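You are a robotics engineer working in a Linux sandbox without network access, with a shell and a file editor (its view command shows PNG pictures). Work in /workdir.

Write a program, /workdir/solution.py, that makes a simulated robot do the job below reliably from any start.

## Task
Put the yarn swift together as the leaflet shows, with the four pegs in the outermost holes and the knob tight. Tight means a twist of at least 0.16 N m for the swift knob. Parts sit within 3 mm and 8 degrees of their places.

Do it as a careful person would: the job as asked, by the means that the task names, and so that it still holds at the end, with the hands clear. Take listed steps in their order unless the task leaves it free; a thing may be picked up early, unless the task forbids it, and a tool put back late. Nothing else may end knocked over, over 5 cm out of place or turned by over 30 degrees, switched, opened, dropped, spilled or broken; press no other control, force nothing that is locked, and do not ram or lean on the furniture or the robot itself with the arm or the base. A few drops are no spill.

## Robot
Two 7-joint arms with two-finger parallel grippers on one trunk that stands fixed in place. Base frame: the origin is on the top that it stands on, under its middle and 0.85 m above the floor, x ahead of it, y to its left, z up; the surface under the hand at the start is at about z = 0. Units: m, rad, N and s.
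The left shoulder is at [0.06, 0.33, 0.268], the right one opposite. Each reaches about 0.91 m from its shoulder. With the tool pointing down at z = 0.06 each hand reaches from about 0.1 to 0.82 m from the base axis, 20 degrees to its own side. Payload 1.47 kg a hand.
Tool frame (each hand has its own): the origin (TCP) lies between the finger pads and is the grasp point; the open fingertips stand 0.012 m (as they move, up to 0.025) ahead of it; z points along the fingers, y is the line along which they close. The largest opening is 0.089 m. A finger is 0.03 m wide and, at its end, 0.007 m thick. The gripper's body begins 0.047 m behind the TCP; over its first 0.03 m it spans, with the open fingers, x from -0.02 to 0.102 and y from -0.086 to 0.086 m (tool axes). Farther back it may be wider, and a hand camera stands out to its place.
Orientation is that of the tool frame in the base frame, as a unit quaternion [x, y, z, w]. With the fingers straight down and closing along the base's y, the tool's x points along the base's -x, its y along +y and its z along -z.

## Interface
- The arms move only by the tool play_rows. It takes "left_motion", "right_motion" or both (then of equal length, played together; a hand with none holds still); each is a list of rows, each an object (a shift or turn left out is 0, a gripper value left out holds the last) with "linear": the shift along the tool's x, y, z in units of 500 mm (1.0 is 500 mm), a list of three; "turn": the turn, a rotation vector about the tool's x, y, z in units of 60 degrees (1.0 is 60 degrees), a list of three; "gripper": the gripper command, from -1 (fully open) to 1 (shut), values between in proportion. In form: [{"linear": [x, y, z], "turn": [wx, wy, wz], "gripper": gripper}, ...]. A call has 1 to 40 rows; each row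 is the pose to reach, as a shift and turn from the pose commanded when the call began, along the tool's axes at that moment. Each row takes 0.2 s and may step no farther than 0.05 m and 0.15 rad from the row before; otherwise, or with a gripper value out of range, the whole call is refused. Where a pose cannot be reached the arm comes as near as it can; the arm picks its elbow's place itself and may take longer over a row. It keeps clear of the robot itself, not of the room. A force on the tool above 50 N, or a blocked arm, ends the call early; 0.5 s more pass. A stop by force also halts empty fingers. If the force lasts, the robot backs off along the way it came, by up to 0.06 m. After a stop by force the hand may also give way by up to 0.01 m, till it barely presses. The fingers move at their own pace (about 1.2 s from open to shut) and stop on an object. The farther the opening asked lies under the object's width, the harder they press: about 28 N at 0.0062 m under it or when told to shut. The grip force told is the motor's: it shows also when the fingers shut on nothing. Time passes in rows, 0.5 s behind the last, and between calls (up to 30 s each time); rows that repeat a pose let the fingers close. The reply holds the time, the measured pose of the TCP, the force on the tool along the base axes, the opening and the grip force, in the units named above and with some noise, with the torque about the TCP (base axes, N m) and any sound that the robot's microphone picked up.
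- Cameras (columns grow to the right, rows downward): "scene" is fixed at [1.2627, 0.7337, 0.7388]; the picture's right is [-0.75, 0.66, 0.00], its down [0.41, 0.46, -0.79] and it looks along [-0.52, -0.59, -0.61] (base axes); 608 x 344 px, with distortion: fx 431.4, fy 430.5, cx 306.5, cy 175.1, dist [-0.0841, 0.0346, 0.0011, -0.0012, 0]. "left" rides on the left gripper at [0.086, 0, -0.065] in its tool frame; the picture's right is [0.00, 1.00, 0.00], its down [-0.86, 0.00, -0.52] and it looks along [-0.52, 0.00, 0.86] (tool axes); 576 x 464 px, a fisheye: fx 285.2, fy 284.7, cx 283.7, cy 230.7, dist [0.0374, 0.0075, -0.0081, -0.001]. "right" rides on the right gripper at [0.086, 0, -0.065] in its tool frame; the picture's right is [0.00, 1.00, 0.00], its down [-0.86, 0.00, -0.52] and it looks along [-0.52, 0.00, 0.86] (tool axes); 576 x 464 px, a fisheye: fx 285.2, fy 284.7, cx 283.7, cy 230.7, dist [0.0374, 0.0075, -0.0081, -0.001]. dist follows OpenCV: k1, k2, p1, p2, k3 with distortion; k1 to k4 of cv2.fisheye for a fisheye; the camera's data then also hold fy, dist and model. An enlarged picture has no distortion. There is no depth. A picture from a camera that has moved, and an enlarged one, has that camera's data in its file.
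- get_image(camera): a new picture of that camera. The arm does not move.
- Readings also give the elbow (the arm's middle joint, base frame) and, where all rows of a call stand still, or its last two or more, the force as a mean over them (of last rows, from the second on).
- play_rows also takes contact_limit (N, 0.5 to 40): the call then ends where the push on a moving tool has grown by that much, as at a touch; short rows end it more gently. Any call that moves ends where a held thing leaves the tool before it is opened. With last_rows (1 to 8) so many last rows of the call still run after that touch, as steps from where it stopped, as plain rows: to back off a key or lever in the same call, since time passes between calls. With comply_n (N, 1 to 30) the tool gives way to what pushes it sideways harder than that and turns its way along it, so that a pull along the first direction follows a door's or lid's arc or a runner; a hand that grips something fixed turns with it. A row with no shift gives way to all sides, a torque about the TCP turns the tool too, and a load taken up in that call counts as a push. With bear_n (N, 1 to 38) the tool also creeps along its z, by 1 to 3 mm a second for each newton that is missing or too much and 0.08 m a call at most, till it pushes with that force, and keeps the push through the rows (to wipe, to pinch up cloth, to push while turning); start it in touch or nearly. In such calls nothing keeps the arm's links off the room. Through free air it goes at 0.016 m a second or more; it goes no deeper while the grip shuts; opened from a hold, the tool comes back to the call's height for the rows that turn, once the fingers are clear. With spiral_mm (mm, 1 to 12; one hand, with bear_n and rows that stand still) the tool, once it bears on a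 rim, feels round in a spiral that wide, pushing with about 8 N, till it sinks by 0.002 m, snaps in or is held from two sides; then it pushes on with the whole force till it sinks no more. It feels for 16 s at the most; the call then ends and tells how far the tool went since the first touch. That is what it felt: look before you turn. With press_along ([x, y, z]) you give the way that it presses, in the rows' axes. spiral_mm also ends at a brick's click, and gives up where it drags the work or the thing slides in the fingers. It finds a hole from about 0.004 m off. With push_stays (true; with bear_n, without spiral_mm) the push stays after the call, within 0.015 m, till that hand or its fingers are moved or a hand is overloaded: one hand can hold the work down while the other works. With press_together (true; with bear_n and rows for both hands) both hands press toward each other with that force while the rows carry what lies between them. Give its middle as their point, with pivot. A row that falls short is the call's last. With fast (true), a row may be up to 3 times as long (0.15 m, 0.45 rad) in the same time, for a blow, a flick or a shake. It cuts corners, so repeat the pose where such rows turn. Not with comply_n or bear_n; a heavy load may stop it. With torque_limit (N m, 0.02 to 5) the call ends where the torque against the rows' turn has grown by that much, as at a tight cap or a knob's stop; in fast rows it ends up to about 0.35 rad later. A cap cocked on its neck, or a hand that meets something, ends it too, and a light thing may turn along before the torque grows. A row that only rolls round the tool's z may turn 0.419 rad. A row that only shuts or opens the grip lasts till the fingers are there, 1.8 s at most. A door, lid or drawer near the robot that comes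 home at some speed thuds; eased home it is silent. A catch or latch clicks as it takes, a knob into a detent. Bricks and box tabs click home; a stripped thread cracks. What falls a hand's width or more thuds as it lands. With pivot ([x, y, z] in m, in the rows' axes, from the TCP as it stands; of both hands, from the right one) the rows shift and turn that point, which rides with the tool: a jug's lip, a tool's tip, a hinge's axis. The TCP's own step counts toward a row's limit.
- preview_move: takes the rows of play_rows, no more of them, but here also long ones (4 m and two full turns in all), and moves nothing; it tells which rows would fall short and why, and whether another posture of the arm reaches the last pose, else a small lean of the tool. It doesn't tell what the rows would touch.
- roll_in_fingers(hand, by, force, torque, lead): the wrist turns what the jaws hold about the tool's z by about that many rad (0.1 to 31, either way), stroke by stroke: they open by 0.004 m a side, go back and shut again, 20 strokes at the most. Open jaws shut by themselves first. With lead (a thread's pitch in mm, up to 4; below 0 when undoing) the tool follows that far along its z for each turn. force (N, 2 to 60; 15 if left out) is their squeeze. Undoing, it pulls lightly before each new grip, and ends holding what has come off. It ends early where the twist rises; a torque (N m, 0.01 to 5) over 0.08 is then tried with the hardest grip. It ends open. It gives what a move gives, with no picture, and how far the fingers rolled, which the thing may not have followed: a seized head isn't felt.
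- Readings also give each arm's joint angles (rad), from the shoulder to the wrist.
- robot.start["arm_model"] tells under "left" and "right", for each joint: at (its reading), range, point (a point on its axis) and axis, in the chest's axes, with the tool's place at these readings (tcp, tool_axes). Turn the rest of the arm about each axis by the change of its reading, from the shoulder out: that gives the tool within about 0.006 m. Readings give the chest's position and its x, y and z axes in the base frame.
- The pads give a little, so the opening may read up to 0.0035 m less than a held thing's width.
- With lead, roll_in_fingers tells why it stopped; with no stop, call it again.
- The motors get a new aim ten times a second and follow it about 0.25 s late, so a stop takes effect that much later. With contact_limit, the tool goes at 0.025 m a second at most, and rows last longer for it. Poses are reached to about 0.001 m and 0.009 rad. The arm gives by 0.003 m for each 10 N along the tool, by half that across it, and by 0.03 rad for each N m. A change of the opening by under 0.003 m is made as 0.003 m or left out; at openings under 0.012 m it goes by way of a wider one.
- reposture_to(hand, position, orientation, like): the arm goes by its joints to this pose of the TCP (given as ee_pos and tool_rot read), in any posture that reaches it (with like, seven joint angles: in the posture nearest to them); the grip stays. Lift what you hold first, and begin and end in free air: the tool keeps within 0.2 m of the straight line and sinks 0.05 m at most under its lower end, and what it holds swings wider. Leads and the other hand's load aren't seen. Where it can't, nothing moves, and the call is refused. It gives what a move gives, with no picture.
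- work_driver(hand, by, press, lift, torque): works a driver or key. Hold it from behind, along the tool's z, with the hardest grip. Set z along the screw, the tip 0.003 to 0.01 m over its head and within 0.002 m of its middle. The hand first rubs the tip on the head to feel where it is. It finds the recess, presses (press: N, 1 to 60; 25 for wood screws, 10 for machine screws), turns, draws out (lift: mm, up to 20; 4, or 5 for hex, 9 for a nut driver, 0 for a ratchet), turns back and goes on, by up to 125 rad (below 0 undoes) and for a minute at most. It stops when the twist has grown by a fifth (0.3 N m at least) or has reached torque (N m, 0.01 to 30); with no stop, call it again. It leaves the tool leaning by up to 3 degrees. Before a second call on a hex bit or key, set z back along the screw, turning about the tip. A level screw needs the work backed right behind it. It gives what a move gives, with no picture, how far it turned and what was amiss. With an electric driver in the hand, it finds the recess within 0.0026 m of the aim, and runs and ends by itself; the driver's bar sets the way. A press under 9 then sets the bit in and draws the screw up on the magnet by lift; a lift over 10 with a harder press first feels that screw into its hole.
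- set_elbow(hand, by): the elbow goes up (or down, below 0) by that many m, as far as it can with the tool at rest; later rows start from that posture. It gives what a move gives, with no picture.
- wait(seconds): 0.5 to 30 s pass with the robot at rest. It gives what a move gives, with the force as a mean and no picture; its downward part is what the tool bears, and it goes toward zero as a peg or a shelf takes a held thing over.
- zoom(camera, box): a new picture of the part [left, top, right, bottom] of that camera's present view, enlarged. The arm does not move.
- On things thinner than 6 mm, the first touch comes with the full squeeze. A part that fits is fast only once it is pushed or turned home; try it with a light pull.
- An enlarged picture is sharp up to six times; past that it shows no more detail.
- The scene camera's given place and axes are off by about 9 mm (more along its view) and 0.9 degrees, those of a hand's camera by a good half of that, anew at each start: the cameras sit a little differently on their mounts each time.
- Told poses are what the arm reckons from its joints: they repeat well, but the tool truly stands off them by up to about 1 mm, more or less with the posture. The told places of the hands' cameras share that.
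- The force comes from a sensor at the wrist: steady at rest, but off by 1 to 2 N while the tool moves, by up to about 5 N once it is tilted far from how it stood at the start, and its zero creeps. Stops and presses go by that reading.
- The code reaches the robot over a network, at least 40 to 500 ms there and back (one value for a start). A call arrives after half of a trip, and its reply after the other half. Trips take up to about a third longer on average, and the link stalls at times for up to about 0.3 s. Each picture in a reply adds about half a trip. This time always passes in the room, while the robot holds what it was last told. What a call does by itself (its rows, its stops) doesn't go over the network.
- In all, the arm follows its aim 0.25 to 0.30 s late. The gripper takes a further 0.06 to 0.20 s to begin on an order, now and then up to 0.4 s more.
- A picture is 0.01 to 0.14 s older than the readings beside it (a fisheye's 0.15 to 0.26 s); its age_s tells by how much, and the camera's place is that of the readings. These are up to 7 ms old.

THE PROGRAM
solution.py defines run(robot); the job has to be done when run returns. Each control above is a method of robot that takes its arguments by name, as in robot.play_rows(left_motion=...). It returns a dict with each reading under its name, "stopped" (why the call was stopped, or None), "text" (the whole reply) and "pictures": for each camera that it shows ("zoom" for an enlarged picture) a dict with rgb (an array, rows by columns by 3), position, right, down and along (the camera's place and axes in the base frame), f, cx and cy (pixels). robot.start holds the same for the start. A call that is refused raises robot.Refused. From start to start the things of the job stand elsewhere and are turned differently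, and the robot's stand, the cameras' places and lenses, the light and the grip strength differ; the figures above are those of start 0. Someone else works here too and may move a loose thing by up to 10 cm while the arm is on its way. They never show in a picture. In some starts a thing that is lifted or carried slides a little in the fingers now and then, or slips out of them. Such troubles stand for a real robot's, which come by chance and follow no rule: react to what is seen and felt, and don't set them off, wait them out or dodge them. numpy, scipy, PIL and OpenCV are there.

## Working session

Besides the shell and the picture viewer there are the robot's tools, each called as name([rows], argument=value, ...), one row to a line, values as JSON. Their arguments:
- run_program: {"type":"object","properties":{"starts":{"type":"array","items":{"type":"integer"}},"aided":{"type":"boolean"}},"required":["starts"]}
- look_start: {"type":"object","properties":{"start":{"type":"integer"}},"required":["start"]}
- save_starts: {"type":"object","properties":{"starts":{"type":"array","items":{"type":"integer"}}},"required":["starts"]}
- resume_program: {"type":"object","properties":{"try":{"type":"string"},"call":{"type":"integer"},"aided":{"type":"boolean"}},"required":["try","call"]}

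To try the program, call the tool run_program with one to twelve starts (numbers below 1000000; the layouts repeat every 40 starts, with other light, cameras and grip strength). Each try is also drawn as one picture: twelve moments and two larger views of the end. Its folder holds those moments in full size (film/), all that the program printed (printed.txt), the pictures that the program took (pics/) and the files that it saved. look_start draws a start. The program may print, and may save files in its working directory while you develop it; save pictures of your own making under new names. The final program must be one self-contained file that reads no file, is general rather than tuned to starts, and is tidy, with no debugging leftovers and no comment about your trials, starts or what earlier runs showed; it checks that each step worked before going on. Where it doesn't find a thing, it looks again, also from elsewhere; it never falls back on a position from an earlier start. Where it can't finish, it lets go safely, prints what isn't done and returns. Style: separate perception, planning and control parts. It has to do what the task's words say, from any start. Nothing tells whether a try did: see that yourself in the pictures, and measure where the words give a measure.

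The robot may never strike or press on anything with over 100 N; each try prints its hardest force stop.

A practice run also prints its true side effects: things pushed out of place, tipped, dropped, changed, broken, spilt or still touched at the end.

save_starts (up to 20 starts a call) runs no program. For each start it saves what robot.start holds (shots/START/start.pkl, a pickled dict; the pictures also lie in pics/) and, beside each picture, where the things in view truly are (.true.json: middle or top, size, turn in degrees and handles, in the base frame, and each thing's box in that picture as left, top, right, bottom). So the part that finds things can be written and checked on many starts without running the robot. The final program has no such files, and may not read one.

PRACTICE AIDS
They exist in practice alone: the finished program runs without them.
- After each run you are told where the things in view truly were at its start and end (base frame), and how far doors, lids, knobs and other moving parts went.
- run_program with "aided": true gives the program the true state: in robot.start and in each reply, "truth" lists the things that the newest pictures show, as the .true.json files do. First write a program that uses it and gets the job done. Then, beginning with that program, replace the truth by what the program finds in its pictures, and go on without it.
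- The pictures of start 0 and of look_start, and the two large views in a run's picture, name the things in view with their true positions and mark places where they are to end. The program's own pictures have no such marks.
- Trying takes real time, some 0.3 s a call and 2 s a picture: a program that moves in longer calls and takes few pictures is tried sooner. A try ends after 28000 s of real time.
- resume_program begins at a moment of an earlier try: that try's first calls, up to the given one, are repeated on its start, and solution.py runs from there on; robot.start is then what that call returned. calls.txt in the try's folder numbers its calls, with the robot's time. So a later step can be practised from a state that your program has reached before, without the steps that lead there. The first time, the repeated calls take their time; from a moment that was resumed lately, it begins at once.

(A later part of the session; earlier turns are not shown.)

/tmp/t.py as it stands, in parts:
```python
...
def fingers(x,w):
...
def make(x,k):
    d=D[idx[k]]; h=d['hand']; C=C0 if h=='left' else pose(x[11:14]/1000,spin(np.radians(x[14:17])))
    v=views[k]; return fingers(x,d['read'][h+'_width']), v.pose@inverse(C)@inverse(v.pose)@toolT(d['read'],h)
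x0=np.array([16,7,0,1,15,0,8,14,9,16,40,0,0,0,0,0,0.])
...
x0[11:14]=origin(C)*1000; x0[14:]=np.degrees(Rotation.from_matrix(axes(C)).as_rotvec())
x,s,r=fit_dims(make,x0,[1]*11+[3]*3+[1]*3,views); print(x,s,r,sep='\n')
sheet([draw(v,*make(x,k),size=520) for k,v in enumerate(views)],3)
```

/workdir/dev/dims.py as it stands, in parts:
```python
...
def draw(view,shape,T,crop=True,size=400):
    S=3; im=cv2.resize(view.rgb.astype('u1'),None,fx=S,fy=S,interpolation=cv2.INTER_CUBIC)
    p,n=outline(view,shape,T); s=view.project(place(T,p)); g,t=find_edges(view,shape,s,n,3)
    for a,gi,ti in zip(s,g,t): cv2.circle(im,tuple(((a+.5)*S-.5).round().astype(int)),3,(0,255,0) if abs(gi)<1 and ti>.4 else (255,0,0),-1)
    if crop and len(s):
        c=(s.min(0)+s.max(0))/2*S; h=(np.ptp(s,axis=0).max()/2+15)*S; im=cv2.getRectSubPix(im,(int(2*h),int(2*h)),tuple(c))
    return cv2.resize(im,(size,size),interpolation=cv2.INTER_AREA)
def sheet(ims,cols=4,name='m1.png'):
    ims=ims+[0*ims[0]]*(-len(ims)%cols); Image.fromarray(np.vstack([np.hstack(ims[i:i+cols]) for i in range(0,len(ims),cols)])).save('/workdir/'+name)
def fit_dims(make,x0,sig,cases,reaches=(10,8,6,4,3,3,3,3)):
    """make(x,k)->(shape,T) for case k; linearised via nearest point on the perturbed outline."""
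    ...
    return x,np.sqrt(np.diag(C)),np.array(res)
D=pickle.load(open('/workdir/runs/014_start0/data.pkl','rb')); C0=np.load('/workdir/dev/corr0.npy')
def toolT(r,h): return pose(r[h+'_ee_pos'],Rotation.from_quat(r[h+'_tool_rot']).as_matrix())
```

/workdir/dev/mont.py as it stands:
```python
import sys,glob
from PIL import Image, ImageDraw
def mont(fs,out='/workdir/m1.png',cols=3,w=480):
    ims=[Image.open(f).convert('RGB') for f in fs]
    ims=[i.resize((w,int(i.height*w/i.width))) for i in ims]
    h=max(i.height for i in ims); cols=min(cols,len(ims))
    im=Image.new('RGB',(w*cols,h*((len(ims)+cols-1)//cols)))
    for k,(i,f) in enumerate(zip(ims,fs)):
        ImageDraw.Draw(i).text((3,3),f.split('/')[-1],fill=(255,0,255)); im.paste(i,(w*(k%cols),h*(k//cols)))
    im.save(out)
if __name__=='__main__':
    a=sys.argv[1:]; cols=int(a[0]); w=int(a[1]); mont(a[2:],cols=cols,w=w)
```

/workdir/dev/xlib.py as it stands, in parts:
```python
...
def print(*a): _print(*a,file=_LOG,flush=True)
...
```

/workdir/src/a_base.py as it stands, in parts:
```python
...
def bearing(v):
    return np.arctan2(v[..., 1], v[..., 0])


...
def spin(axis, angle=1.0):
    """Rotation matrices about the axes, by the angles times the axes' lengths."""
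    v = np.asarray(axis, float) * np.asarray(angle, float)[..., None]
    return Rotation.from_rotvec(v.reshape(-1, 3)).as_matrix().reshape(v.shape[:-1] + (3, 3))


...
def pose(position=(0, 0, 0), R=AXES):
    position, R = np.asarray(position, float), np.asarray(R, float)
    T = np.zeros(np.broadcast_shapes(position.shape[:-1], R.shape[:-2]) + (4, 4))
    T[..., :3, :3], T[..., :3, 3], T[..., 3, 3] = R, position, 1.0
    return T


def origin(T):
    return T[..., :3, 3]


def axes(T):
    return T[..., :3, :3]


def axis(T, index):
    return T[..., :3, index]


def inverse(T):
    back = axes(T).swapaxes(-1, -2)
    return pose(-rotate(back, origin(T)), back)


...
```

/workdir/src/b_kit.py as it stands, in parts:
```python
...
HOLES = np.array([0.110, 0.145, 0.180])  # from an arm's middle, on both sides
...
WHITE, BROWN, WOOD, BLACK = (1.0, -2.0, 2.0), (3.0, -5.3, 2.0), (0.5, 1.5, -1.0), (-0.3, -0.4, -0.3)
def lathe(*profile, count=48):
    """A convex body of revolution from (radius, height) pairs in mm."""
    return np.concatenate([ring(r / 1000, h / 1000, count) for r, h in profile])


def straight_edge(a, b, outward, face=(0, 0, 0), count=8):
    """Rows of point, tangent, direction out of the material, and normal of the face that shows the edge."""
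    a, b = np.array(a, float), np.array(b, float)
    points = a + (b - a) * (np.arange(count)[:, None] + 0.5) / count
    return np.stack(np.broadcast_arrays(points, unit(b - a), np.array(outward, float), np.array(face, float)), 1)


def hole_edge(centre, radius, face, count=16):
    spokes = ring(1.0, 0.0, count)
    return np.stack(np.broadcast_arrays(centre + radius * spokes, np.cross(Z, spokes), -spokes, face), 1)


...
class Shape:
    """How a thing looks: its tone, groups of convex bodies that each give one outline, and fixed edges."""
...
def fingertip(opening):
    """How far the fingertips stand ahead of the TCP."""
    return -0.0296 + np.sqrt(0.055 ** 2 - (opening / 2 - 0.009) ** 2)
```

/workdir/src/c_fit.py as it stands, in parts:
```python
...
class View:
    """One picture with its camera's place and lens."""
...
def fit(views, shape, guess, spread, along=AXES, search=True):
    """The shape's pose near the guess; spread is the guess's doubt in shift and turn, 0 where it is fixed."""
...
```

View /workdir/m1.png

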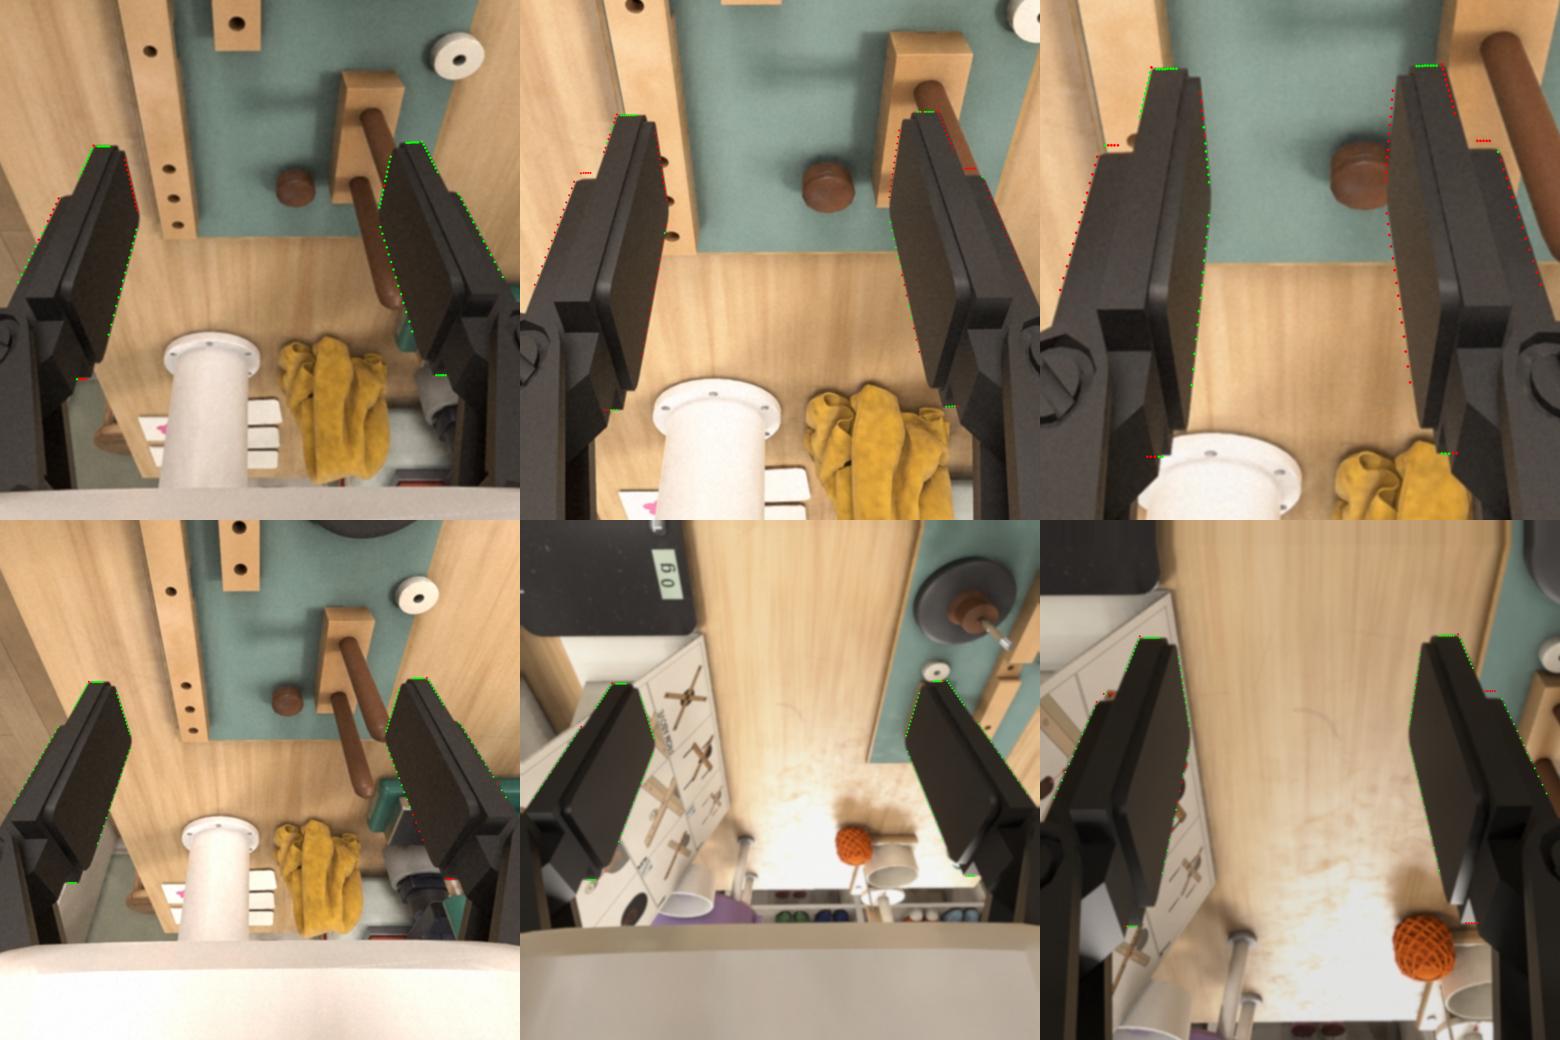

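```bash
cd /workdir && python3 - <<'E'
s=open('/tmp/t.py').read()
s=s.replace("return fingers(x,d['read'][h+'_width']), v.pose@inverse(C)@inverse(v.pose)@toolT(d['read'],h)","return fingers(x,d['read'][h+'_width']), v.pose@inverse(C)@inverse(v.pose)@toolT(d['read'],h)@pose([0,x[17+k]/1000,0])")
s=s.replace("x,s,r=fit_dims(make,x0,[1]*11+[3]*3+[1]*3,views)","x0=np.r_[x0,np.zeros(6)]; x0[8]=12.5; x0[2]=-2; x0[3]=2.5; x,s,r=fit_dims(make,x0,[1]*11+[3]*3+[1]*3+[1,1,1,1,.01,1],views)")
open('/tmp/t.py','w').write(s)
E
python3 /tmp/t.py; cat dev/e9.py
```

```text
[np.float64(12.5), np.float64(23.0), np.float64(24.8), np.float64(25.4)]
0.8433431377573408 [-1.12 -6.76  1.29] [ 0.12 -0.18  0.47]
0.904330191586379 [-0.23  2.22  6.88] [0.6  0.36 0.38]
[15.79  6.82 -2.3   2.4  14.52 -0.09  7.5  13.91 12.06 16.07 40.66 -0.1   3.93  5.78  0.76  0.29  0.38  0.23  0.28  0.28  0.1  -0.    0.02]
[0.08 0.04 0.09 0.06 0.08 0.02 0.08 0.04 0.08 0.3  0.12 0.14 0.18 0.08 0.1  0.06 0.03 0.02 0.01 0.01 0.02 0.01 0.02]
[0.25 0.16 0.19 0.19 0.16 0.15]
import pickle
def run(robot):
    x = X(robot); x.model=robot.start; out=[]
    A = robot.start['left_ee_pos'][1]>0.15
    h,o = ('left','right') if A else ('right','left')
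    def keep(tag,r,h):
        c=list(r['pictures'].values())[0]; out.append(dict(tag=tag,hand=h,pic=c,read={k:v for k,v in x.last.items() if k.startswith(h+'_')},truth=r['truth']))
    def fingers(h,ws):
        for w in ws:
            x.grip(h,w); x.wait(h)
            keep('fingers',robot.zoom(camera=h,box=[120,200,448,464] if w>0.06 else [170,220,398,448]),h)
    fingers(o,[0.0889,0.05])
    x.travel(o,[0.38,-0.3 if A else 0.33,0.36],toolR(100))
    c=np.array([0.6,0.27,0.2]) if A else np.array([0.36,-0.33,0.2])
    x.travel(h,c,toolR(180)); fingers(h,[0.07,0.05,0.03,0.0889])
    for yaw in (60,120,180,240,300):
        x.travel(h,c,toolR(yaw)); x.wait(h); keep('raw',robot.get_image(camera=h),h)
        keep('wide',robot.zoom(camera=h,box=[140,20,428,308]),h)
    if FULL:
        for name,p,yaw in [('foot',[0.65,0.187,0.06],135),('foot',[0.65,0.187,0.06],250),('knob',[0.407,0.237,0.02],135),('knob',[0.407,0.237,0.02],300),('washer',[0.535,0.128,0.014],120),('peg',[0.425,0.187,0.08],100),('peg',[0.46,0.187,0.04],270),('arm',[0.39,0.34,0.029],100),('arm',[0.75,0.282,0.029],100)]:
            R=toolR(yaw); p=np.array(p); t=p+R[:,0]*0.05 if name in('foot','peg') else p.copy(); t[2]=0.17
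            if p[0]>0.7: t[0]-=0.05
            x.travel(h,t,R); x.wait(h); keep(name,x.zoom_at(h,p,{'foot':110,'peg':110,'arm':90}.get(name,45)),h)
    pickle.dump(out,open('data.pkl','wb'))
```

```bash
cd /workdir && (echo "FULL=False"; cat dev/xlib.py dev/kin0.py dev/e9.py) | sed "s/fingers(o,\[0.0889,0.05\])/fingers(o,[0.0889])/; s/fingers(h,\[0.07,0.05,0.03,0.0889\])/fingers(h,[0.0889,0.05,0.0889])/" > solution.py && python3 -c "import ast;ast.parse(open('solution.py').read())"
```

```text
(no output)
```

run_program(starts=[5,17,20], aided=true)

```text
start 5: the program ran to its end; ended at 47 s after 34 calls; force stops 0; side effects: none; picture: runs/015_start5/film.png
truly, at the start (base frame, m): swift arm middle [0.75, 0.282, 0.019], turned -180.0 degrees; swift arm middle [0.55, 0.34, 0.019], turned -180.0 degrees; nylon washer middle [0.745, 0.157, 0.014], turned 180.0 degrees; nylon washer middle [0.604, 0.427, 0.005], turned -72.0 degrees; swift peg middle [0.875, 0.187, 0.071], turned 180.0 degrees; swift peg middle [0.805, 0.187, 0.071], turned 180.0 degrees; swift peg middle [0.495, 0.187, 0.071], turned 180.0 degrees; swift peg middle [0.425, 0.187, 0.071], turned 180.0 degrees; swift knob middle [0.43, 0.145, 0.021], turned 174.0 degrees; eyelet press lever middle [0.17, 0.055, 0.299], turned to -0.0 degrees (shut 0.0, open 50.0); label printer power switch middle [0.44, -0.19, 0.073], turned to -7.0 degrees (shut -7.0, open 7.0); label printer print button middle [0.345, -0.19, 0.07], slid to -0.0 (shut 0.0, open 0.002); label printer lid middle [0.39, -0.266, 0.095], turned to -0.0 degrees (shut 0.0, open 100.0); parcel scale tare button middle [0.555, -0.164, 0.019], slid to -0.0 (shut 0.0, open 0.002); eyelet press ram middle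 [0.17, 0.03, 0.109], slid to -0.0 (shut 0.0, open 0.022); label printer middle [0.39, -0.205, 0.034], turned -180.0 degrees
truly, at the end (base frame, m): swift arm middle [0.75, 0.282, 0.019], turned -180.0 degrees; swift arm middle [0.55, 0.34, 0.019], turned -180.0 degrees; nylon washer middle [0.745, 0.157, 0.014], turned 180.0 degrees; nylon washer middle [0.604, 0.427, 0.005], turned -72.0 degrees; swift peg middle [0.875, 0.187, 0.071], turned 180.0 degrees; swift peg middle [0.805, 0.187, 0.071], turned 180.0 degrees; swift peg middle [0.495, 0.187, 0.071], turned 180.0 degrees; swift peg middle [0.425, 0.187, 0.071], turned 180.0 degrees; swift knob middle [0.43, 0.145, 0.021], turned 174.0 degrees; swift kit board middle [0.65, 0.242, 0.016], turned -180.0 degrees; swift foot middle [0.65, 0.187, 0.058], turned -180.0 degrees; label printer lid middle [0.39, -0.266, 0.095], turned to -0.0 degrees (shut 0.0, open 100.0); label printer plug middle [0.23, -0.399, 0.12], turned -180.0 degrees; label printer print button middle [0.345, -0.19, 0.07], slid to -0.0 (shut 0.0, open 0.002); label printer power switch middle [0.44, -0.19, 0.073], turned to -7.0 degrees (shut -7.0, open 7.0); label printer middle [0.39, -0.205, 0.034], turned -180.0 degrees
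truly, parts that move: eyelet press lever turns from 0 (shut) to 50 (open) degrees: -0 at the start, -0 to -0 on the way, -0 at the end; label printer power switch turns from -7 (shut) to 7 (open) degrees: -7 at the start, -7 to -7 on the way, -7 at the end; label printer print button slides from 0 (shut) to 2 (open) mm: -0 at the start, -0 to -0 on the way, -0 at the end; label printer lid turns from 0 (shut) to 100 (open) degrees: -0 at the start, -0 to -0 on the way, -0 at the end; parcel scale tare button slides from 0 (shut) to 2 (open) mm: -0 at the start, -0 to -0 on the way, -0 at the end; eyelet press ram slides from 0 (shut) to 22 (open) mm: -0 at the start, -0 to -0 on the way, -0 at the end

start 17: the program ran to its end; ended at 39 s after 34 calls; force stops 0; side effects: none; picture: runs/015_start17/film.png
truly, at the start (base frame, m): swift arm middle [0.75, 0.282, 0.019], turned 180.0 degrees; swift arm middle [0.55, 0.34, 0.019], turned -180.0 degrees; nylon washer middle [0.745, 0.157, 0.014], turned 180.0 degrees; nylon washer middle [0.622, 0.418, 0.005], turned 138.0 degrees; swift peg middle [0.875, 0.187, 0.071], turned 180.0 degrees; swift peg middle [0.805, 0.187, 0.071], turned 180.0 degrees; swift peg middle [0.495, 0.187, 0.071], turned 180.0 degrees; swift peg middle [0.425, 0.187, 0.071], turned 180.0 degrees; swift knob middle [0.361, 0.142, 0.021], turned 73.0 degrees; eyelet press lever middle [0.17, 0.055, 0.299], turned to -0.0 degrees (shut 0.0, open 50.0); label printer power switch middle [0.44, -0.19, 0.073], turned to -7.0 degrees (shut -7.0, open 7.0); label printer lid middle [0.39, -0.266, 0.095], turned to -0.0 degrees (shut 0.0, open 100.0); label printer print button middle [0.345, -0.19, 0.07], slid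 to -0.0 (shut 0.0, open 0.002); parcel scale tare button middle [0.555, -0.164, 0.019], slid to -0.0 (shut 0.0, open 0.002); label printer middle [0.39, -0.205, 0.034], turned -180.0 degrees; parcel scale middle [0.61, -0.25, 0.009], turned 180.0 degrees
truly, at the end (base frame, m): swift arm middle [0.75, 0.282, 0.019], turned 180.0 degrees; swift arm middle [0.55, 0.34, 0.019], turned -180.0 degrees; nylon washer middle [0.745, 0.157, 0.014], turned 180.0 degrees; nylon washer middle [0.622, 0.418, 0.005], turned 138.0 degrees; swift peg middle [0.875, 0.187, 0.071], turned 180.0 degrees; swift peg middle [0.805, 0.187, 0.071], turned 180.0 degrees; swift peg middle [0.495, 0.187, 0.071], turned 180.0 degrees; swift peg middle [0.425, 0.187, 0.071], turned 180.0 degrees; swift knob middle [0.361, 0.142, 0.021], turned 73.0 degrees; swift foot middle [0.65, 0.187, 0.058], turned -180.0 degrees; swift kit board middle [0.65, 0.242, 0.016], turned -180.0 degrees; label printer lid middle [0.39, -0.266, 0.095], turned to -0.0 degrees (shut 0.0, open 100.0); label printer plug middle [0.23, -0.399, 0.12], turned -180.0 degrees; label printer print button middle [0.345, -0.19, 0.07], slid to -0.0 (shut 0.0, open 0.002); label printer power switch middle [0.44, -0.19, 0.073], turned to -7.0 degrees (shut -7.0, open 7.0); label printer middle [0.39, -0.205, 0.034], turned -180.0 degrees
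truly, parts that move: eyelet press lever turns from 0 (shut) to 50 (open) degrees: -0 at the start, -0 to -0 on the way, -0 at the end; label printer power switch turns from -7 (shut) to 7 (open) degrees: -7 at the start, -7 to -7 on the way, -7 at the end; label printer lid turns from 0 (shut) to 100 (open) degrees: -0 at the start, -0 to -0 on the way, -0 at the end; label printer print button slides from 0 (shut) to 2 (open) mm: -0 at the start, -0 to -0 on the way, -0 at the end; parcel scale tare button slides from 0 (shut) to 2 (open) mm: -0 at the start, -0 to -0 on the way, -0 at the end

start 20: the program ran to its end; ended at 38 s after 34 calls; force stops 0; side effects: none; picture: runs/015_start20/film.png
truly, at the start (base frame, m): swift arm middle [0.75, 0.282, 0.019], turned -180.0 degrees; swift arm middle [0.55, 0.34, 0.019], turned -180.0 degrees; nylon washer middle [0.745, 0.157, 0.014], turned 180.0 degrees; nylon washer middle [0.379, 0.168, 0.014], turned -29.0 degrees; swift peg middle [0.875, 0.187, 0.071], turned 180.0 degrees; swift peg middle [0.805, 0.187, 0.071], turned 180.0 degrees; swift peg middle [0.495, 0.187, 0.071], turned 180.0 degrees; swift peg middle [0.425, 0.187, 0.071], turned 180.0 degrees; swift knob middle [0.552, 0.217, 0.021], turned -35.0 degrees; eyelet press lever middle [0.17, 0.055, 0.299], turned to -0.0 degrees (shut 0.0, open 50.0); label printer power switch middle [0.44, -0.19, 0.073], turned to -7.0 degrees (shut -7.0, open 7.0); label printer print button middle [0.345, -0.19, 0.07], slid to -0.0 (shut 0.0, open 0.002); label printer lid middle [0.39, -0.266, 0.095], turned to -0.0 degrees (shut 0.0, open 100.0); parcel scale tare button middle [0.555, -0.164, 0.019], slid to -0.0 (shut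 0.0, open 0.002); label printer middle [0.39, -0.205, 0.034], turned -180.0 degrees; eyelet press ram middle [0.17, 0.03, 0.109], slid to -0.0 (shut 0.0, open 0.022)
truly, at the end (base frame, m): swift arm middle [0.75, 0.282, 0.019], turned -180.0 degrees; swift arm middle [0.55, 0.34, 0.019], turned -180.0 degrees; nylon washer middle [0.745, 0.157, 0.014], turned 180.0 degrees; nylon washer middle [0.379, 0.168, 0.014], turned -29.0 degrees; swift peg middle [0.875, 0.187, 0.071], turned 180.0 degrees; swift peg middle [0.805, 0.187, 0.071], turned 180.0 degrees; swift peg middle [0.495, 0.187, 0.071], turned 180.0 degrees; swift peg middle [0.425, 0.187, 0.071], turned 180.0 degrees; swift knob middle [0.552, 0.217, 0.021], turned -35.0 degrees; swift foot middle [0.65, 0.187, 0.058], turned -180.0 degrees; swift kit board middle [0.65, 0.242, 0.016], turned -180.0 degrees; label printer lid middle [0.39, -0.266, 0.095], turned to -0.0 degrees (shut 0.0, open 100.0); label printer plug middle [0.23, -0.399, 0.12], turned -180.0 degrees; label printer print button middle [0.345, -0.19, 0.07], slid to -0.0 (shut 0.0, open 0.002); label printer power switch middle [0.44, -0.19, 0.073], turned to -7.0 degrees (shut -7.0, open 7.0); label printer middle [0.39, -0.205, 0.034], turned -180.0 degrees
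truly, parts that move: eyelet press lever turns from 0 (shut) to 50 (open) degrees: -0 at the start, -0 to -0 on the way, -0 at the end; label printer power switch turns from -7 (shut) to 7 (open) degrees: -7 at the start, -7 to -7 on the way, -7 at the end; label printer print button slides from 0 (shut) to 2 (open) mm: -0 at the start, -0 to -0 on the way, -0 at the end; label printer lid turns from 0 (shut) to 100 (open) degrees: -0 at the start, -0 to -0 on the way, -0 at the end; parcel scale tare button slides from 0 (shut) to 2 (open) mm: -0 at the start, -0 to -0 on the way, -0 at the end; eyelet press ram slides from 0 (shut) to 22 (open) mm: -0 at the start, -0 to -0 on the way, -0 at the end
```

```bash
cd /workdir && cat > /tmp/t2.py <<'E'
exec(open('/workdir/dev/dims.py').read())
def arm_shape(rp=5.3,rc=4.7,half=15,notch=18):
    E=[]
    for face in (Z,-Z):
        z=face[2]*0.01
        E+=[hole_edge(np.array([s*r,0,z]),rp/1000,face) for r in HOLES for s in (1,-1)]
        E.append(hole_edge(np.array([0,0,min(z,0)]),rc/1000,face))
        for s in (1,-1):
            for m in (1,-1): E.append(straight_edge((s*(notch/1000 if z>0 else 0),m*half/1000,z),(s*.2,m*half/1000,z),m*Y,face,24))
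            E.append(straight_edge((s*.2,-.015,z),(s*.2,.015,z),s*X,face,6))
    return Shape(WOOD,edges=np.concatenate(E))
def fingers(x,w=0.0888):
    a1,t1,dt,dp,ap,sp,ab,tb,db,af,df=x[:11]; s=w*500; tip=fingertip(w)*1000; E=[]
    for m in (1,-1):
        def e(a,b,o,c): E.append(straight_edge(np.array(a)*[1,m,1]/1000,np.array(b)*[1,m,1]/1000,np.array(o)*[1,m,1],count=c))
        e((a1,s+t1,tip-5),(a1,s+t1,tip-17),Y,10)
        e((a1-1,s+2.8,tip+dt),(a1-1,s+6.2,tip+dt),Z,8)
        e((11,s+sp,tip-dp),(-11,s+sp,tip-dp),-Y,12)
        e((-ap,s+sp,tip-6),(-ap,s+sp,tip-36),-Y,16)
        e((ab,s+tb,tip-14),(ab,s+tb,tip-38),Y,16)
        e((-af,s+2.6,tip-df),(-af,s+5,tip-df),-X,6)
    return Shape(BLACK,edges=np.concatenate(E))
FX=np.array([15.79,6.82,-2.3,2.4,14.52,-0.09,7.5,13.91,12.06,16.07,40.66])
def vec(C): return np.r_[origin(C)*1000,np.degrees(Rotation.from_matrix(axes(C)).as_rotvec())]
def corr(x): return pose(x[:3]/1000,spin(np.radians(x[3:6])))
if __name__=='__main__':
  out={}
  for run in ['014_start0','015_start5','015_start17','015_start20']:
    D=pickle.load(open(f'/workdir/runs/{run}/data.pkl','rb'))
    for d in D:
        if d['tag']=='fingers' and d['read'][d['hand']+'_width']>0.085:
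            v=View(d['pic']); T=toolT(d['read'],d['hand']); M=inverse(T)@v.pose; w=d['read'][d['hand']+'_width']
            f=fit([v],fingers(FX,w),T,[.005]*3+[.012]*3); C=inverse(M)@inverse(f.pose)@v.pose; print(run,d['hand'],w,'fingers %.2f'%f.support,vec(C))
    W=[d for d in D if d['tag']=='wide']; views=[View(d['pic']) for d in W for _ in (0,1)]
    def make(x,k):
        v=views[k]; A=pose([0.75+x[9]/1000,0.282+x[10]/1000,0.019]) if k%2 else pose([0.55+x[9]/1000,0.34+x[10]/1000,0.019],spin(X,np.pi))
        return arm_shape(*x[6:9]), v.pose@inverse(corr(x))@inverse(v.pose)@A
    x,s,r=fit_dims(make,np.r_[vec(C),5.3,4.7,15,0,0],[3]*3+[1]*3+[.5]*3+[1,1],views,(5,4,3,3)); print('   BA',x,np.median(r)); out[run]=x
  pickle.dump(out,open('/workdir/dev/ba.pkl','wb'))
E
python3 /tmp/t2.py
```

```text
014_start0 right 0.0888 fingers 1.00 [-0.18  3.49  6.01  0.46  0.32  0.35]
014_start0 left 0.0883 fingers 0.96 [-0.99 -4.89  0.01  0.33 -0.15  0.49]
   BA [-0.89 -5.25  0.17  0.17 -0.13  0.63  5.17  4.47 15.03 -0.04 -0.01] 0.1576359048485756
015_start5 right 0.0888 fingers 0.94 [-5.37  4.05  7.61  0.09  0.02 -0.03]
015_start5 left 0.0888 fingers 0.99 [-1.67  5.66 -0.65  0.16 -0.31  0.07]
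015_start5 left 0.0888 fingers 0.99 [-1.67  5.73 -0.74  0.17 -0.3   0.08]
   BA [-1.86  3.32 -0.57 -0.52 -0.25  0.02  5.22  4.5  15.   -0.31 -0.22] 0.2597523704171181
015_start17 right 0.0889 fingers 0.98 [-4.54  0.83  0.17  0.39 -0.15  0.01]
015_start17 left 0.0889 fingers 0.95 [ 4.62  4.43 -4.44  0.19 -0.01 -0.25]
015_start17 left 0.0889 fingers 0.95 [ 4.77  4.58 -3.89  0.2  -0.01 -0.23]
   BA [ 4.77  4.12 -4.07 -0.13 -0.   -0.2   5.17  4.44 15.04 -0.82 -0.68] 0.09393058530986309
015_start20 right 0.0888 fingers 0.94 [-2.7  -0.08 -1.44  0.45 -0.28 -0.14]
015_start20 left 0.0888 fingers 0.96 [ 1.33  5.71 -6.51 -0.03  0.18 -0.18]
015_start20 left 0.0888 fingers 0.97 [ 1.28  5.71 -6.51 -0.03  0.2  -0.19]
   BA [ 1.19  3.38 -5.59 -0.38  0.32 -0.3   5.08  4.35 15.08  0.93  0.21] 0.1204034723341465
```

```bash
cd /workdir && cat > /tmp/t3.py <<'E'
exec(open('/tmp/t2.py').read().split("if __name__")[0])
BA=pickle.load(open('/workdir/dev/ba.pkl','rb'))
a=arm_shape(5.17,4.45); e1=a.edges.copy(); e2=a.edges.copy()
e1[:,0]+=[0.1,-0.029,0]; e2=e2@spin(X,np.pi).T; e2[:,0]+=[-0.1,0.029,0]
both=Shape(WOOD,edges=np.concatenate([e1,e2])); A=pose([0.65,0.311,0.019]); ims=[]
for run in BA:
    D=pickle.load(open(f'/workdir/runs/{run}/data.pkl','rb')); print(run)
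    for d in D:
        if d['tag'] in('raw',):
            v=View(d['pic']); T=toolT(d['read'],'left'); M=inverse(T)@v.pose
            f=fit([v],fingers(FX),T,[.005]*3+[.012]*3); C=inverse(M)@inverse(f.pose)@v.pose
            v=View(d['pic'],corr(BA[run])); g=fit([v],both,A,[.002]*3+[.01]*3,search=False)
            true=A@inverse(g.pose)@v.pose; C2=inverse(View(d['pic']).pose)@true
            print('  fingers(raw) %.2f'%f.support,vec(C),' arms %.2f'%g.support,vec(C2),'world tilt',vec(g.pose)[3:5], g.error[3:5]*57)
E
python3 /tmp/t3.py
```

```text
014_start0
  fingers(raw) 0.99 [-1.63 -4.5  -0.11  0.31  0.14  0.53]  arms 0.99 [-1.16 -6.08  0.35 -0.13  0.02  0.7 ] world tilt [-0.34  0.  ] [0.26 0.06]
  fingers(raw) 0.99 [-1.47 -4.74 -0.29  0.37  0.09  0.54]  arms 0.93 [-0.32 -5.85  0.1  -0.02 -0.16  0.64] world tilt [-0.18 -0.07] [0.26 0.1 ]
  fingers(raw) 0.97 [-1.39 -4.5  -0.78  0.46  0.07  0.41]  arms 0.99 [-0.08 -5.66 -0.26  0.04 -0.23  0.5 ] world tilt [-0.15 -0.13] [0.37 0.11]
  fingers(raw) 0.91 [-0.68 -4.66 -0.11  0.23 -0.01  0.53]  arms 1.00 [-0.09 -5.24  0.26  0.09 -0.18  0.57] world tilt [ 0.04 -0.11] [0.36 0.11]
  fingers(raw) 0.92 [-1.05 -4.34 -0.2   0.35 -0.01  0.43]  arms 0.99 [-0.56 -4.58  0.09  0.22 -0.14  0.64] world tilt [-0.04 -0.03] [0.32 0.08]
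015_start5
  fingers(raw) 0.87 [-1.89  5.29 -1.25 -0.02 -0.15 -0.07]  arms 0.99 [-1.44  3.31 -0.29 -0.75 -0.25  0.01] world tilt [-0.19  0.12] [0.26 0.06]
  fingers(raw) 0.99 [-1.41  5.04 -1.08 -0.02 -0.24 -0.  ]  arms 0.90 [-0.96  3.73 -0.44 -0.51 -0.43 -0.02] world tilt [-0.08  0.16] [0.27 0.11]
  fingers(raw) 0.99 [-1.34  5.52 -0.75  0.04 -0.24  0.05]  arms 0.99 [-1.13  4.23 -0.48 -0.33 -0.33 -0.04] world tilt [-0.11  0.19] [0.39 0.11]
  fingers(raw) 0.92 [-1.91  5.56 -0.74  0.06 -0.22  0.06]  arms 1.00 [-1.92  3.16 -0.75 -0.54 -0.15  0.09] world tilt [0.07 0.09] [0.36 0.1 ]
  fingers(raw) 0.90 [-2.73  5.55 -1.02 -0.02  0.01  0.09]  arms 0.99 [-1.68  3.85 -0.89 -0.51 -0.2   0.1 ] world tilt [-0.05  0.06] [0.33 0.08]
015_start17
  fingers(raw) 0.95 [ 4.24  4.93 -3.69  0.05  0.21 -0.29]  arms 0.99 [ 4.7   3.83 -3.44 -0.44  0.07 -0.2 ] world tilt [-0.3  0.1] [0.28 0.07]
  fingers(raw) 0.99 [ 4.43  4.5  -4.16 -0.   -0.02 -0.11]  arms 0.87 [ 4.32  3.94 -4.19 -0.29 -0.05 -0.23] world tilt [-0.17 -0.03] [0.28 0.13]
  fingers(raw) 0.98 [ 4.53  4.78 -4.21  0.18  0.11 -0.19]  arms 0.99 [ 4.5   3.57 -4.74 -0.21 -0.   -0.27] world tilt [-0.04 -0.08] [0.39 0.12]
  fingers(raw) 0.86 [ 5.31  4.58 -4.05  0.05 -0.1  -0.18]  arms 1.00 [ 5.42  3.19 -4.63 -0.22  0.02 -0.19] world tilt [ 0.08 -0.03] [0.39 0.11]
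  fingers(raw) 0.95 [ 4.82  4.72 -3.84 -0.07  0.21 -0.18]  arms 0.99 [ 5.9   4.12 -4.23 -0.19  0.05 -0.14] world tilt [0.02 0.09] [0.34 0.08]
015_start20
  fingers(raw) 0.92 [ 1.48  4.87 -6.85 -0.09  0.43 -0.24]  arms 0.99 [ 1.6   3.05 -5.63 -0.46  0.44 -0.28] world tilt [-0.13 -0.06] [0.29 0.07]
  fingers(raw) 0.99 [ 2.02  4.8  -6.81 -0.23  0.26 -0.11]  arms 0.89 [ 1.54  3.18 -5.81 -0.56  0.5  -0.27] world tilt [-0.07 -0.24] [0.29 0.13]
  fingers(raw) 0.96 [ 1.69  5.56 -6.43 -0.11  0.21 -0.2 ]  arms 0.99 [ 1.73  3.96 -5.44 -0.51  0.33 -0.38] world tilt [-0.03 -0.13] [0.41 0.12]
  fingers(raw) 0.91 [ 1.35  5.69 -6.61 -0.02  0.23 -0.15]  arms 1.00 [ 1.23  3.83 -5.39 -0.51  0.3  -0.37] world tilt [ 0.08 -0.1 ] [0.4  0.12]
  fingers(raw) 0.93 [ 0.36  4.7  -6.79 -0.18  0.43 -0.22]  arms 0.98 [ 0.56  3.65 -5.69 -0.35  0.33 -0.28] world tilt [-0.04  0.  ] [0.36 0.09]
```

```bash
cd /workdir && cat > /tmp/t4.py <<'E'
exec(open('/tmp/t2.py').read().split("if __name__")[0])
REF={'014_start0':[-0.6,-5.4,0.15,0.08,-0.14,0.62],'015_start5':[-1.55,3.55,-0.57,-0.52,-0.26,0.03],'015_start17':[4.85,3.85,-4.15,-0.22,0.01,-0.2],'015_start20':[1.3,3.5,-5.6,-0.45,0.36,-0.31]}
cases=[]
for run in REF:
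    D=pickle.load(open(f'/workdir/runs/{run}/data.pkl','rb'))
    for d in D:
        if d['hand']=='left' and d['tag'] in('raw','fingers'): cases.append((View(d['pic']),toolT(d['read'],'left'),corr(np.array(REF[run])),d['read']['left_width'],run,d['tag']))
def make(x,k):
    v,T,C,w,run,tag=cases[k]; return fingers(x,w), v.pose@inverse(C)@inverse(v.pose)@T@pose([0,x[12+list(REF).index(run)]/1000,0],spin(Y,np.radians(x[11])))
x,s,r=fit_dims(make,np.r_[FX,0,0,0,0,0],[1]*11+[.5]+[.5]*4,[c[0] for c in cases],(6,5,4,3,3)); print(x,s,np.median(r),sep='\n')
for k,(v,T,C,w,run,tag) in enumerate(cases):
    if w>.085 and tag=='fingers':
        M=inverse(T)@v.pose; P=pose([0,0,0],spin(Y,np.radians(x[11]))); f=fit([v],fingers(x,w),T,[.005]*3+[.012]*3); print(run,vec(inverse(M)@P@inverse(f.pose)@v.pose)-vec(C))
# parts
D=pickle.load(open('/workdir/runs/014_start0/data.pkl','rb')); C=corr(np.array(REF['014_start0'])); ims=[]
V=lambda i:View(D[i]['pic'],C)
def foot(x): return Shape(BROWN,[[lathe((x[0],0),(x[0],x[1]),(x[2],x[3]),count=64)],[lathe((x[4],x[5]),(x[6],x[5]+8)),lathe((x[6],x[5]+8),(x[6],44.5),(x[6]-.5,45))]])
vs=[V(i) for i in (16,17,7,9,11)]; mk=lambda x,k:(foot(x),pose([.65+x[7+2*k]/1e3,.187+x[8+2*k]/1e3,.009]))
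x,s,r=fit_dims(mk,np.r_[58,9,55,12,24,12,18,[0]*10],[1,2,2,2,2,2,2]+[1]*10,vs); print('foot',x,s[:7],r); ims+=[draw(vs[k],*mk(x,k)) for k in (0,1)]
def knob(x): return Shape(BROWN,[[lathe((x[0],-11.5),(x[0],x[1]),count=12),lathe((x[2],x[3]),(x[2],x[4]),(x[5],x[6]),(7,11.5),count=12)]])
vs=[V(18),V(19)]
best=max((fit(vs[:1],knob([17,0,17,2,7,13,10]),pose([.407,.237,.0205],spin(Z,a)),[.002,.002,0,0,0,.1]) for a in np.radians([0,10,20])),key=lambda f:f.support); y0=bearing(axis(best.pose,0))
mk=lambda x,k:(knob(x),pose([.407+x[7+2*k]/1e3,.237+x[8+2*k]/1e3,.0205],spin(Z,y0+np.radians(x[11]))))
x,s,r=fit_dims(mk,np.r_[17,0,17,2,7,13,10,[0]*5],[1,2,1,2,2,2,2]+[1]*4+[3],vs,(16,12,8,6,4,4,3)); print('knob',x,s[:7],r,np.degrees(y0)); ims+=[draw(vs[k],*mk(x,k)) for k in (0,1)]
def washer(x): return Shape(WHITE,[[lathe((x[0]-.4,-5),(x[0],-4.6),(x[0],4.6),(x[0]-.4,5))]],hole_edge(Z*.005,x[1]/1e3,Z,24))
vs=[V(20)]; mk=lambda x,k:(washer(x),pose([.535+x[2]/1e3,.128+x[3]/1e3,.014]))
x,s,r=fit_dims(mk,np.r_[17,4.7,0,0],[1,1,1,1],vs,(16,12,8,6,4,4,3)); print('washer',x,s,r); ims+=[draw(vs[0],*mk(x,0))]
def peg(x): return Shape(BROWN,[[lathe((x[0],0),(x[1],x[2]),(x[3],96))]])
vs=[V(21),V(22),V(22)]; P=[.425,.425,.495]; mk=lambda x,k:(peg(x),pose([P[k]+x[4+2*k]/1e3,.187+x[5+2*k]/1e3,.031]))
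x,s,r=fit_dims(mk,np.r_[8.5,8.5,88,3,[0]*6],[1,1,3,1]+[1]*6,vs); print('peg',x,s[:4],r); ims+=[draw(vs[k],*mk(x,k)) for k in (0,1)]
vs=[V(23),V(24)]; mk=lambda x,k:(arm_shape(*x[:3]),pose([[.55,.75][k]+x[3+2*k]/1e3,[.34,.282][k]+x[4+2*k]/1e3,.019],spin(X,np.pi*(1-k))))
x,s,r=fit_dims(mk,np.r_[5.2,4.5,15,[0]*4],[1]*7,vs); print('arm',x,s[:4],r); ims+=[draw(vs[1],*mk(x,1))]
sheet(ims)
E
python3 /tmp/t4.py
```

```text
[16.21  6.88 -2.39  2.37 14.04 -0.19  8.2  13.71 12.06 17.21 40.02 -0.72  0.34  0.06  0.19  0.22]
[0.06 0.04 0.07 0.04 0.05 0.02 0.06 0.03 1.   0.19 0.08 0.06 0.01 0.01 0.01 0.01]
0.8998839370906353
014_start0 [-0.46 -0.82  0.16 -0.3   0.02 -0.15]
015_start5 [-0.11  0.4   0.22 -0.09 -0.05  0.04]
015_start5 [-0.09  0.46  0.13 -0.08 -0.05  0.05]
015_start17 [-0.11 -1.15  0.02 -0.35 -0.08 -0.03]
015_start17 [ 0.01 -1.    0.56 -0.33 -0.06 -0.02]
015_start20 [ 0.19  0.53 -0.65 -0.3  -0.26  0.14]
015_start20 [ 0.11  0.5  -0.64 -0.32 -0.23  0.12]
foot [57.6  13.54 55.   12.   23.96 18.3  18.98 -0.35  0.11  0.26 -0.39 -0.23  0.31 -0.35  0.13 -0.41 -0.24] [0.04 0.12 2.   2.   0.02 0.11 0.04] [0.14 0.2  0.18 0.09 0.28]
knob [16.82 -0.   16.99  1.84  5.8  13.   10.   -1.24 -0.22  0.58 -0.72  0.65] [0.07 2.   0.03 1.99 0.29 2.   2.  ] [0.17 0.18] 4.328798969892814
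washer [16.95  4.62 -0.85  0.35] [0.01 0.01 0.01 0.01] [0.16]
peg [ 8.39  8.45 89.07  3.11 -0.66  0.18  0.01 -0.76  0.26 -0.67] [0.03 0.02 0.13 0.08] [0.17 0.1  0.15]
arm [ 5.3   4.61 15.01 -0.73  0.1  -0.36  0.02] [0.02 0.04 0.02 0.03] [0.08 0.07]
```

View /workdir/m1.png

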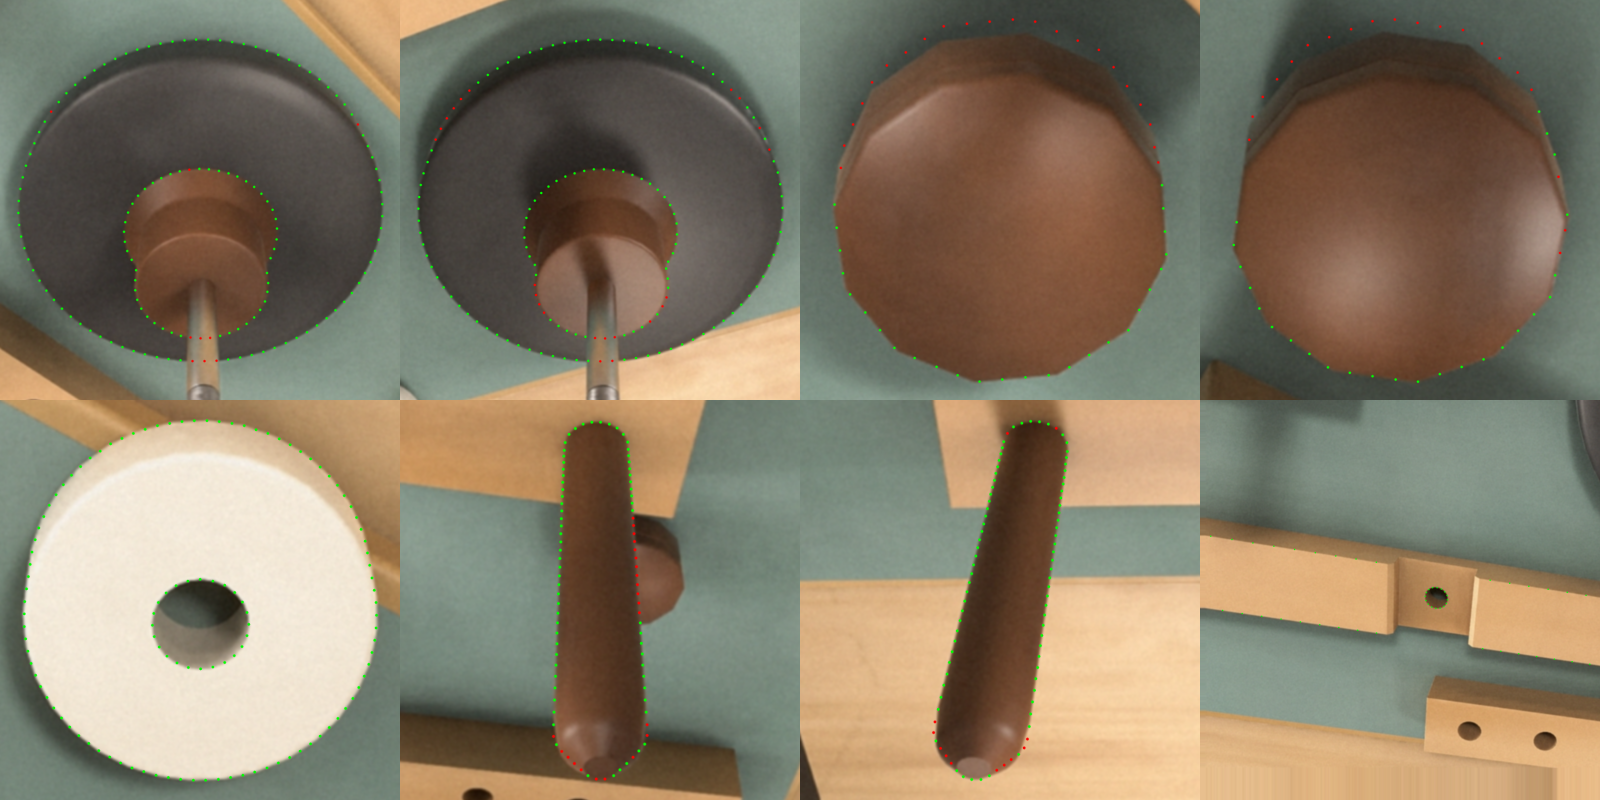

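```bash
cd /workdir && ls runs/00[3-9]*/pics/*zoom.png runs/01[0-3]*/pics/*zoom.png | tr '\n' ' ' | sed 's/runs\///g; s/_start0\/pics//g; s/_zoom.png//g'; python3 dev/mont.py 8 200 runs/00[3-9]*/pics/*zoom.png runs/01[0-3]*/pics/*zoom.png
```

```text
003/001 003/002 003/003 003/004 003/005 003/006 003/007 003/008 003/009 003/010 003/011 003/012 004/008 004/010 004/013 004/015 005/038 005/043 005/048 005/053 006/020 006/031 006/040 006/051 006/055 006/056 008/030 008/040 008/051 008/055 008/056 009/030 009/049 010/067 010/070 010/081 010/087 011/006 011/008 011/010 011/014 012/071 012/074 012/079 012/084 013/106 
```

View /workdir/m1.png

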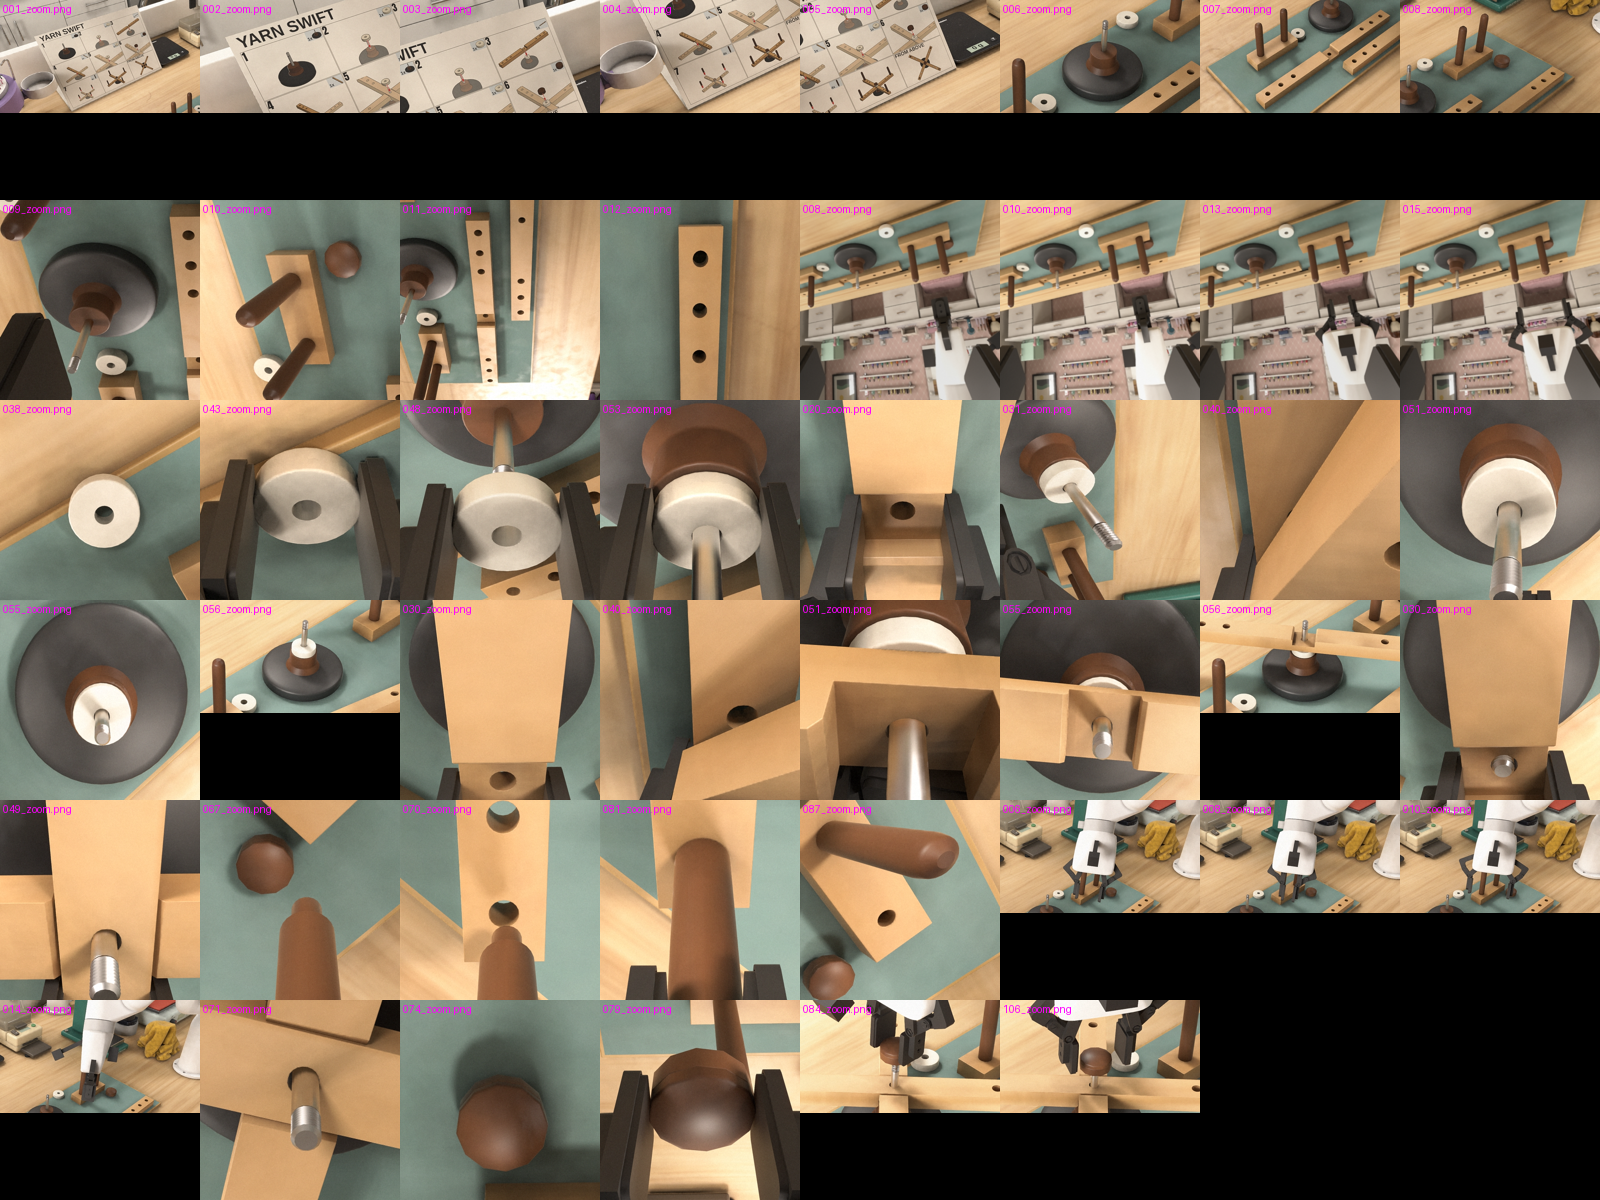

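```bash
cd /workdir && python3 - <<'E'
import numpy as np,cv2
from PIL import Image
def g(a): return (255*(a/255.)**0.7).astype('u1')
def c(f,y0,y1,x0,x1):
    a=np.array(Image.open('runs/'+f[:3]+'_start0/pics/'+f[4:]+'_zoom.png').convert('RGB')); return cv2.resize(g(a[y0:y1,x0:x1]),(380,380),interpolation=cv2.INTER_CUBIC)
Image.fromarray(np.hstack([c('013/106',120,250,225,355),c('012/079',110,470,120,480),c('003/008',150,220,275,345),c('010/067',240,470,195,425)])).save('m1.png')
E
```

```text
(no output)
```

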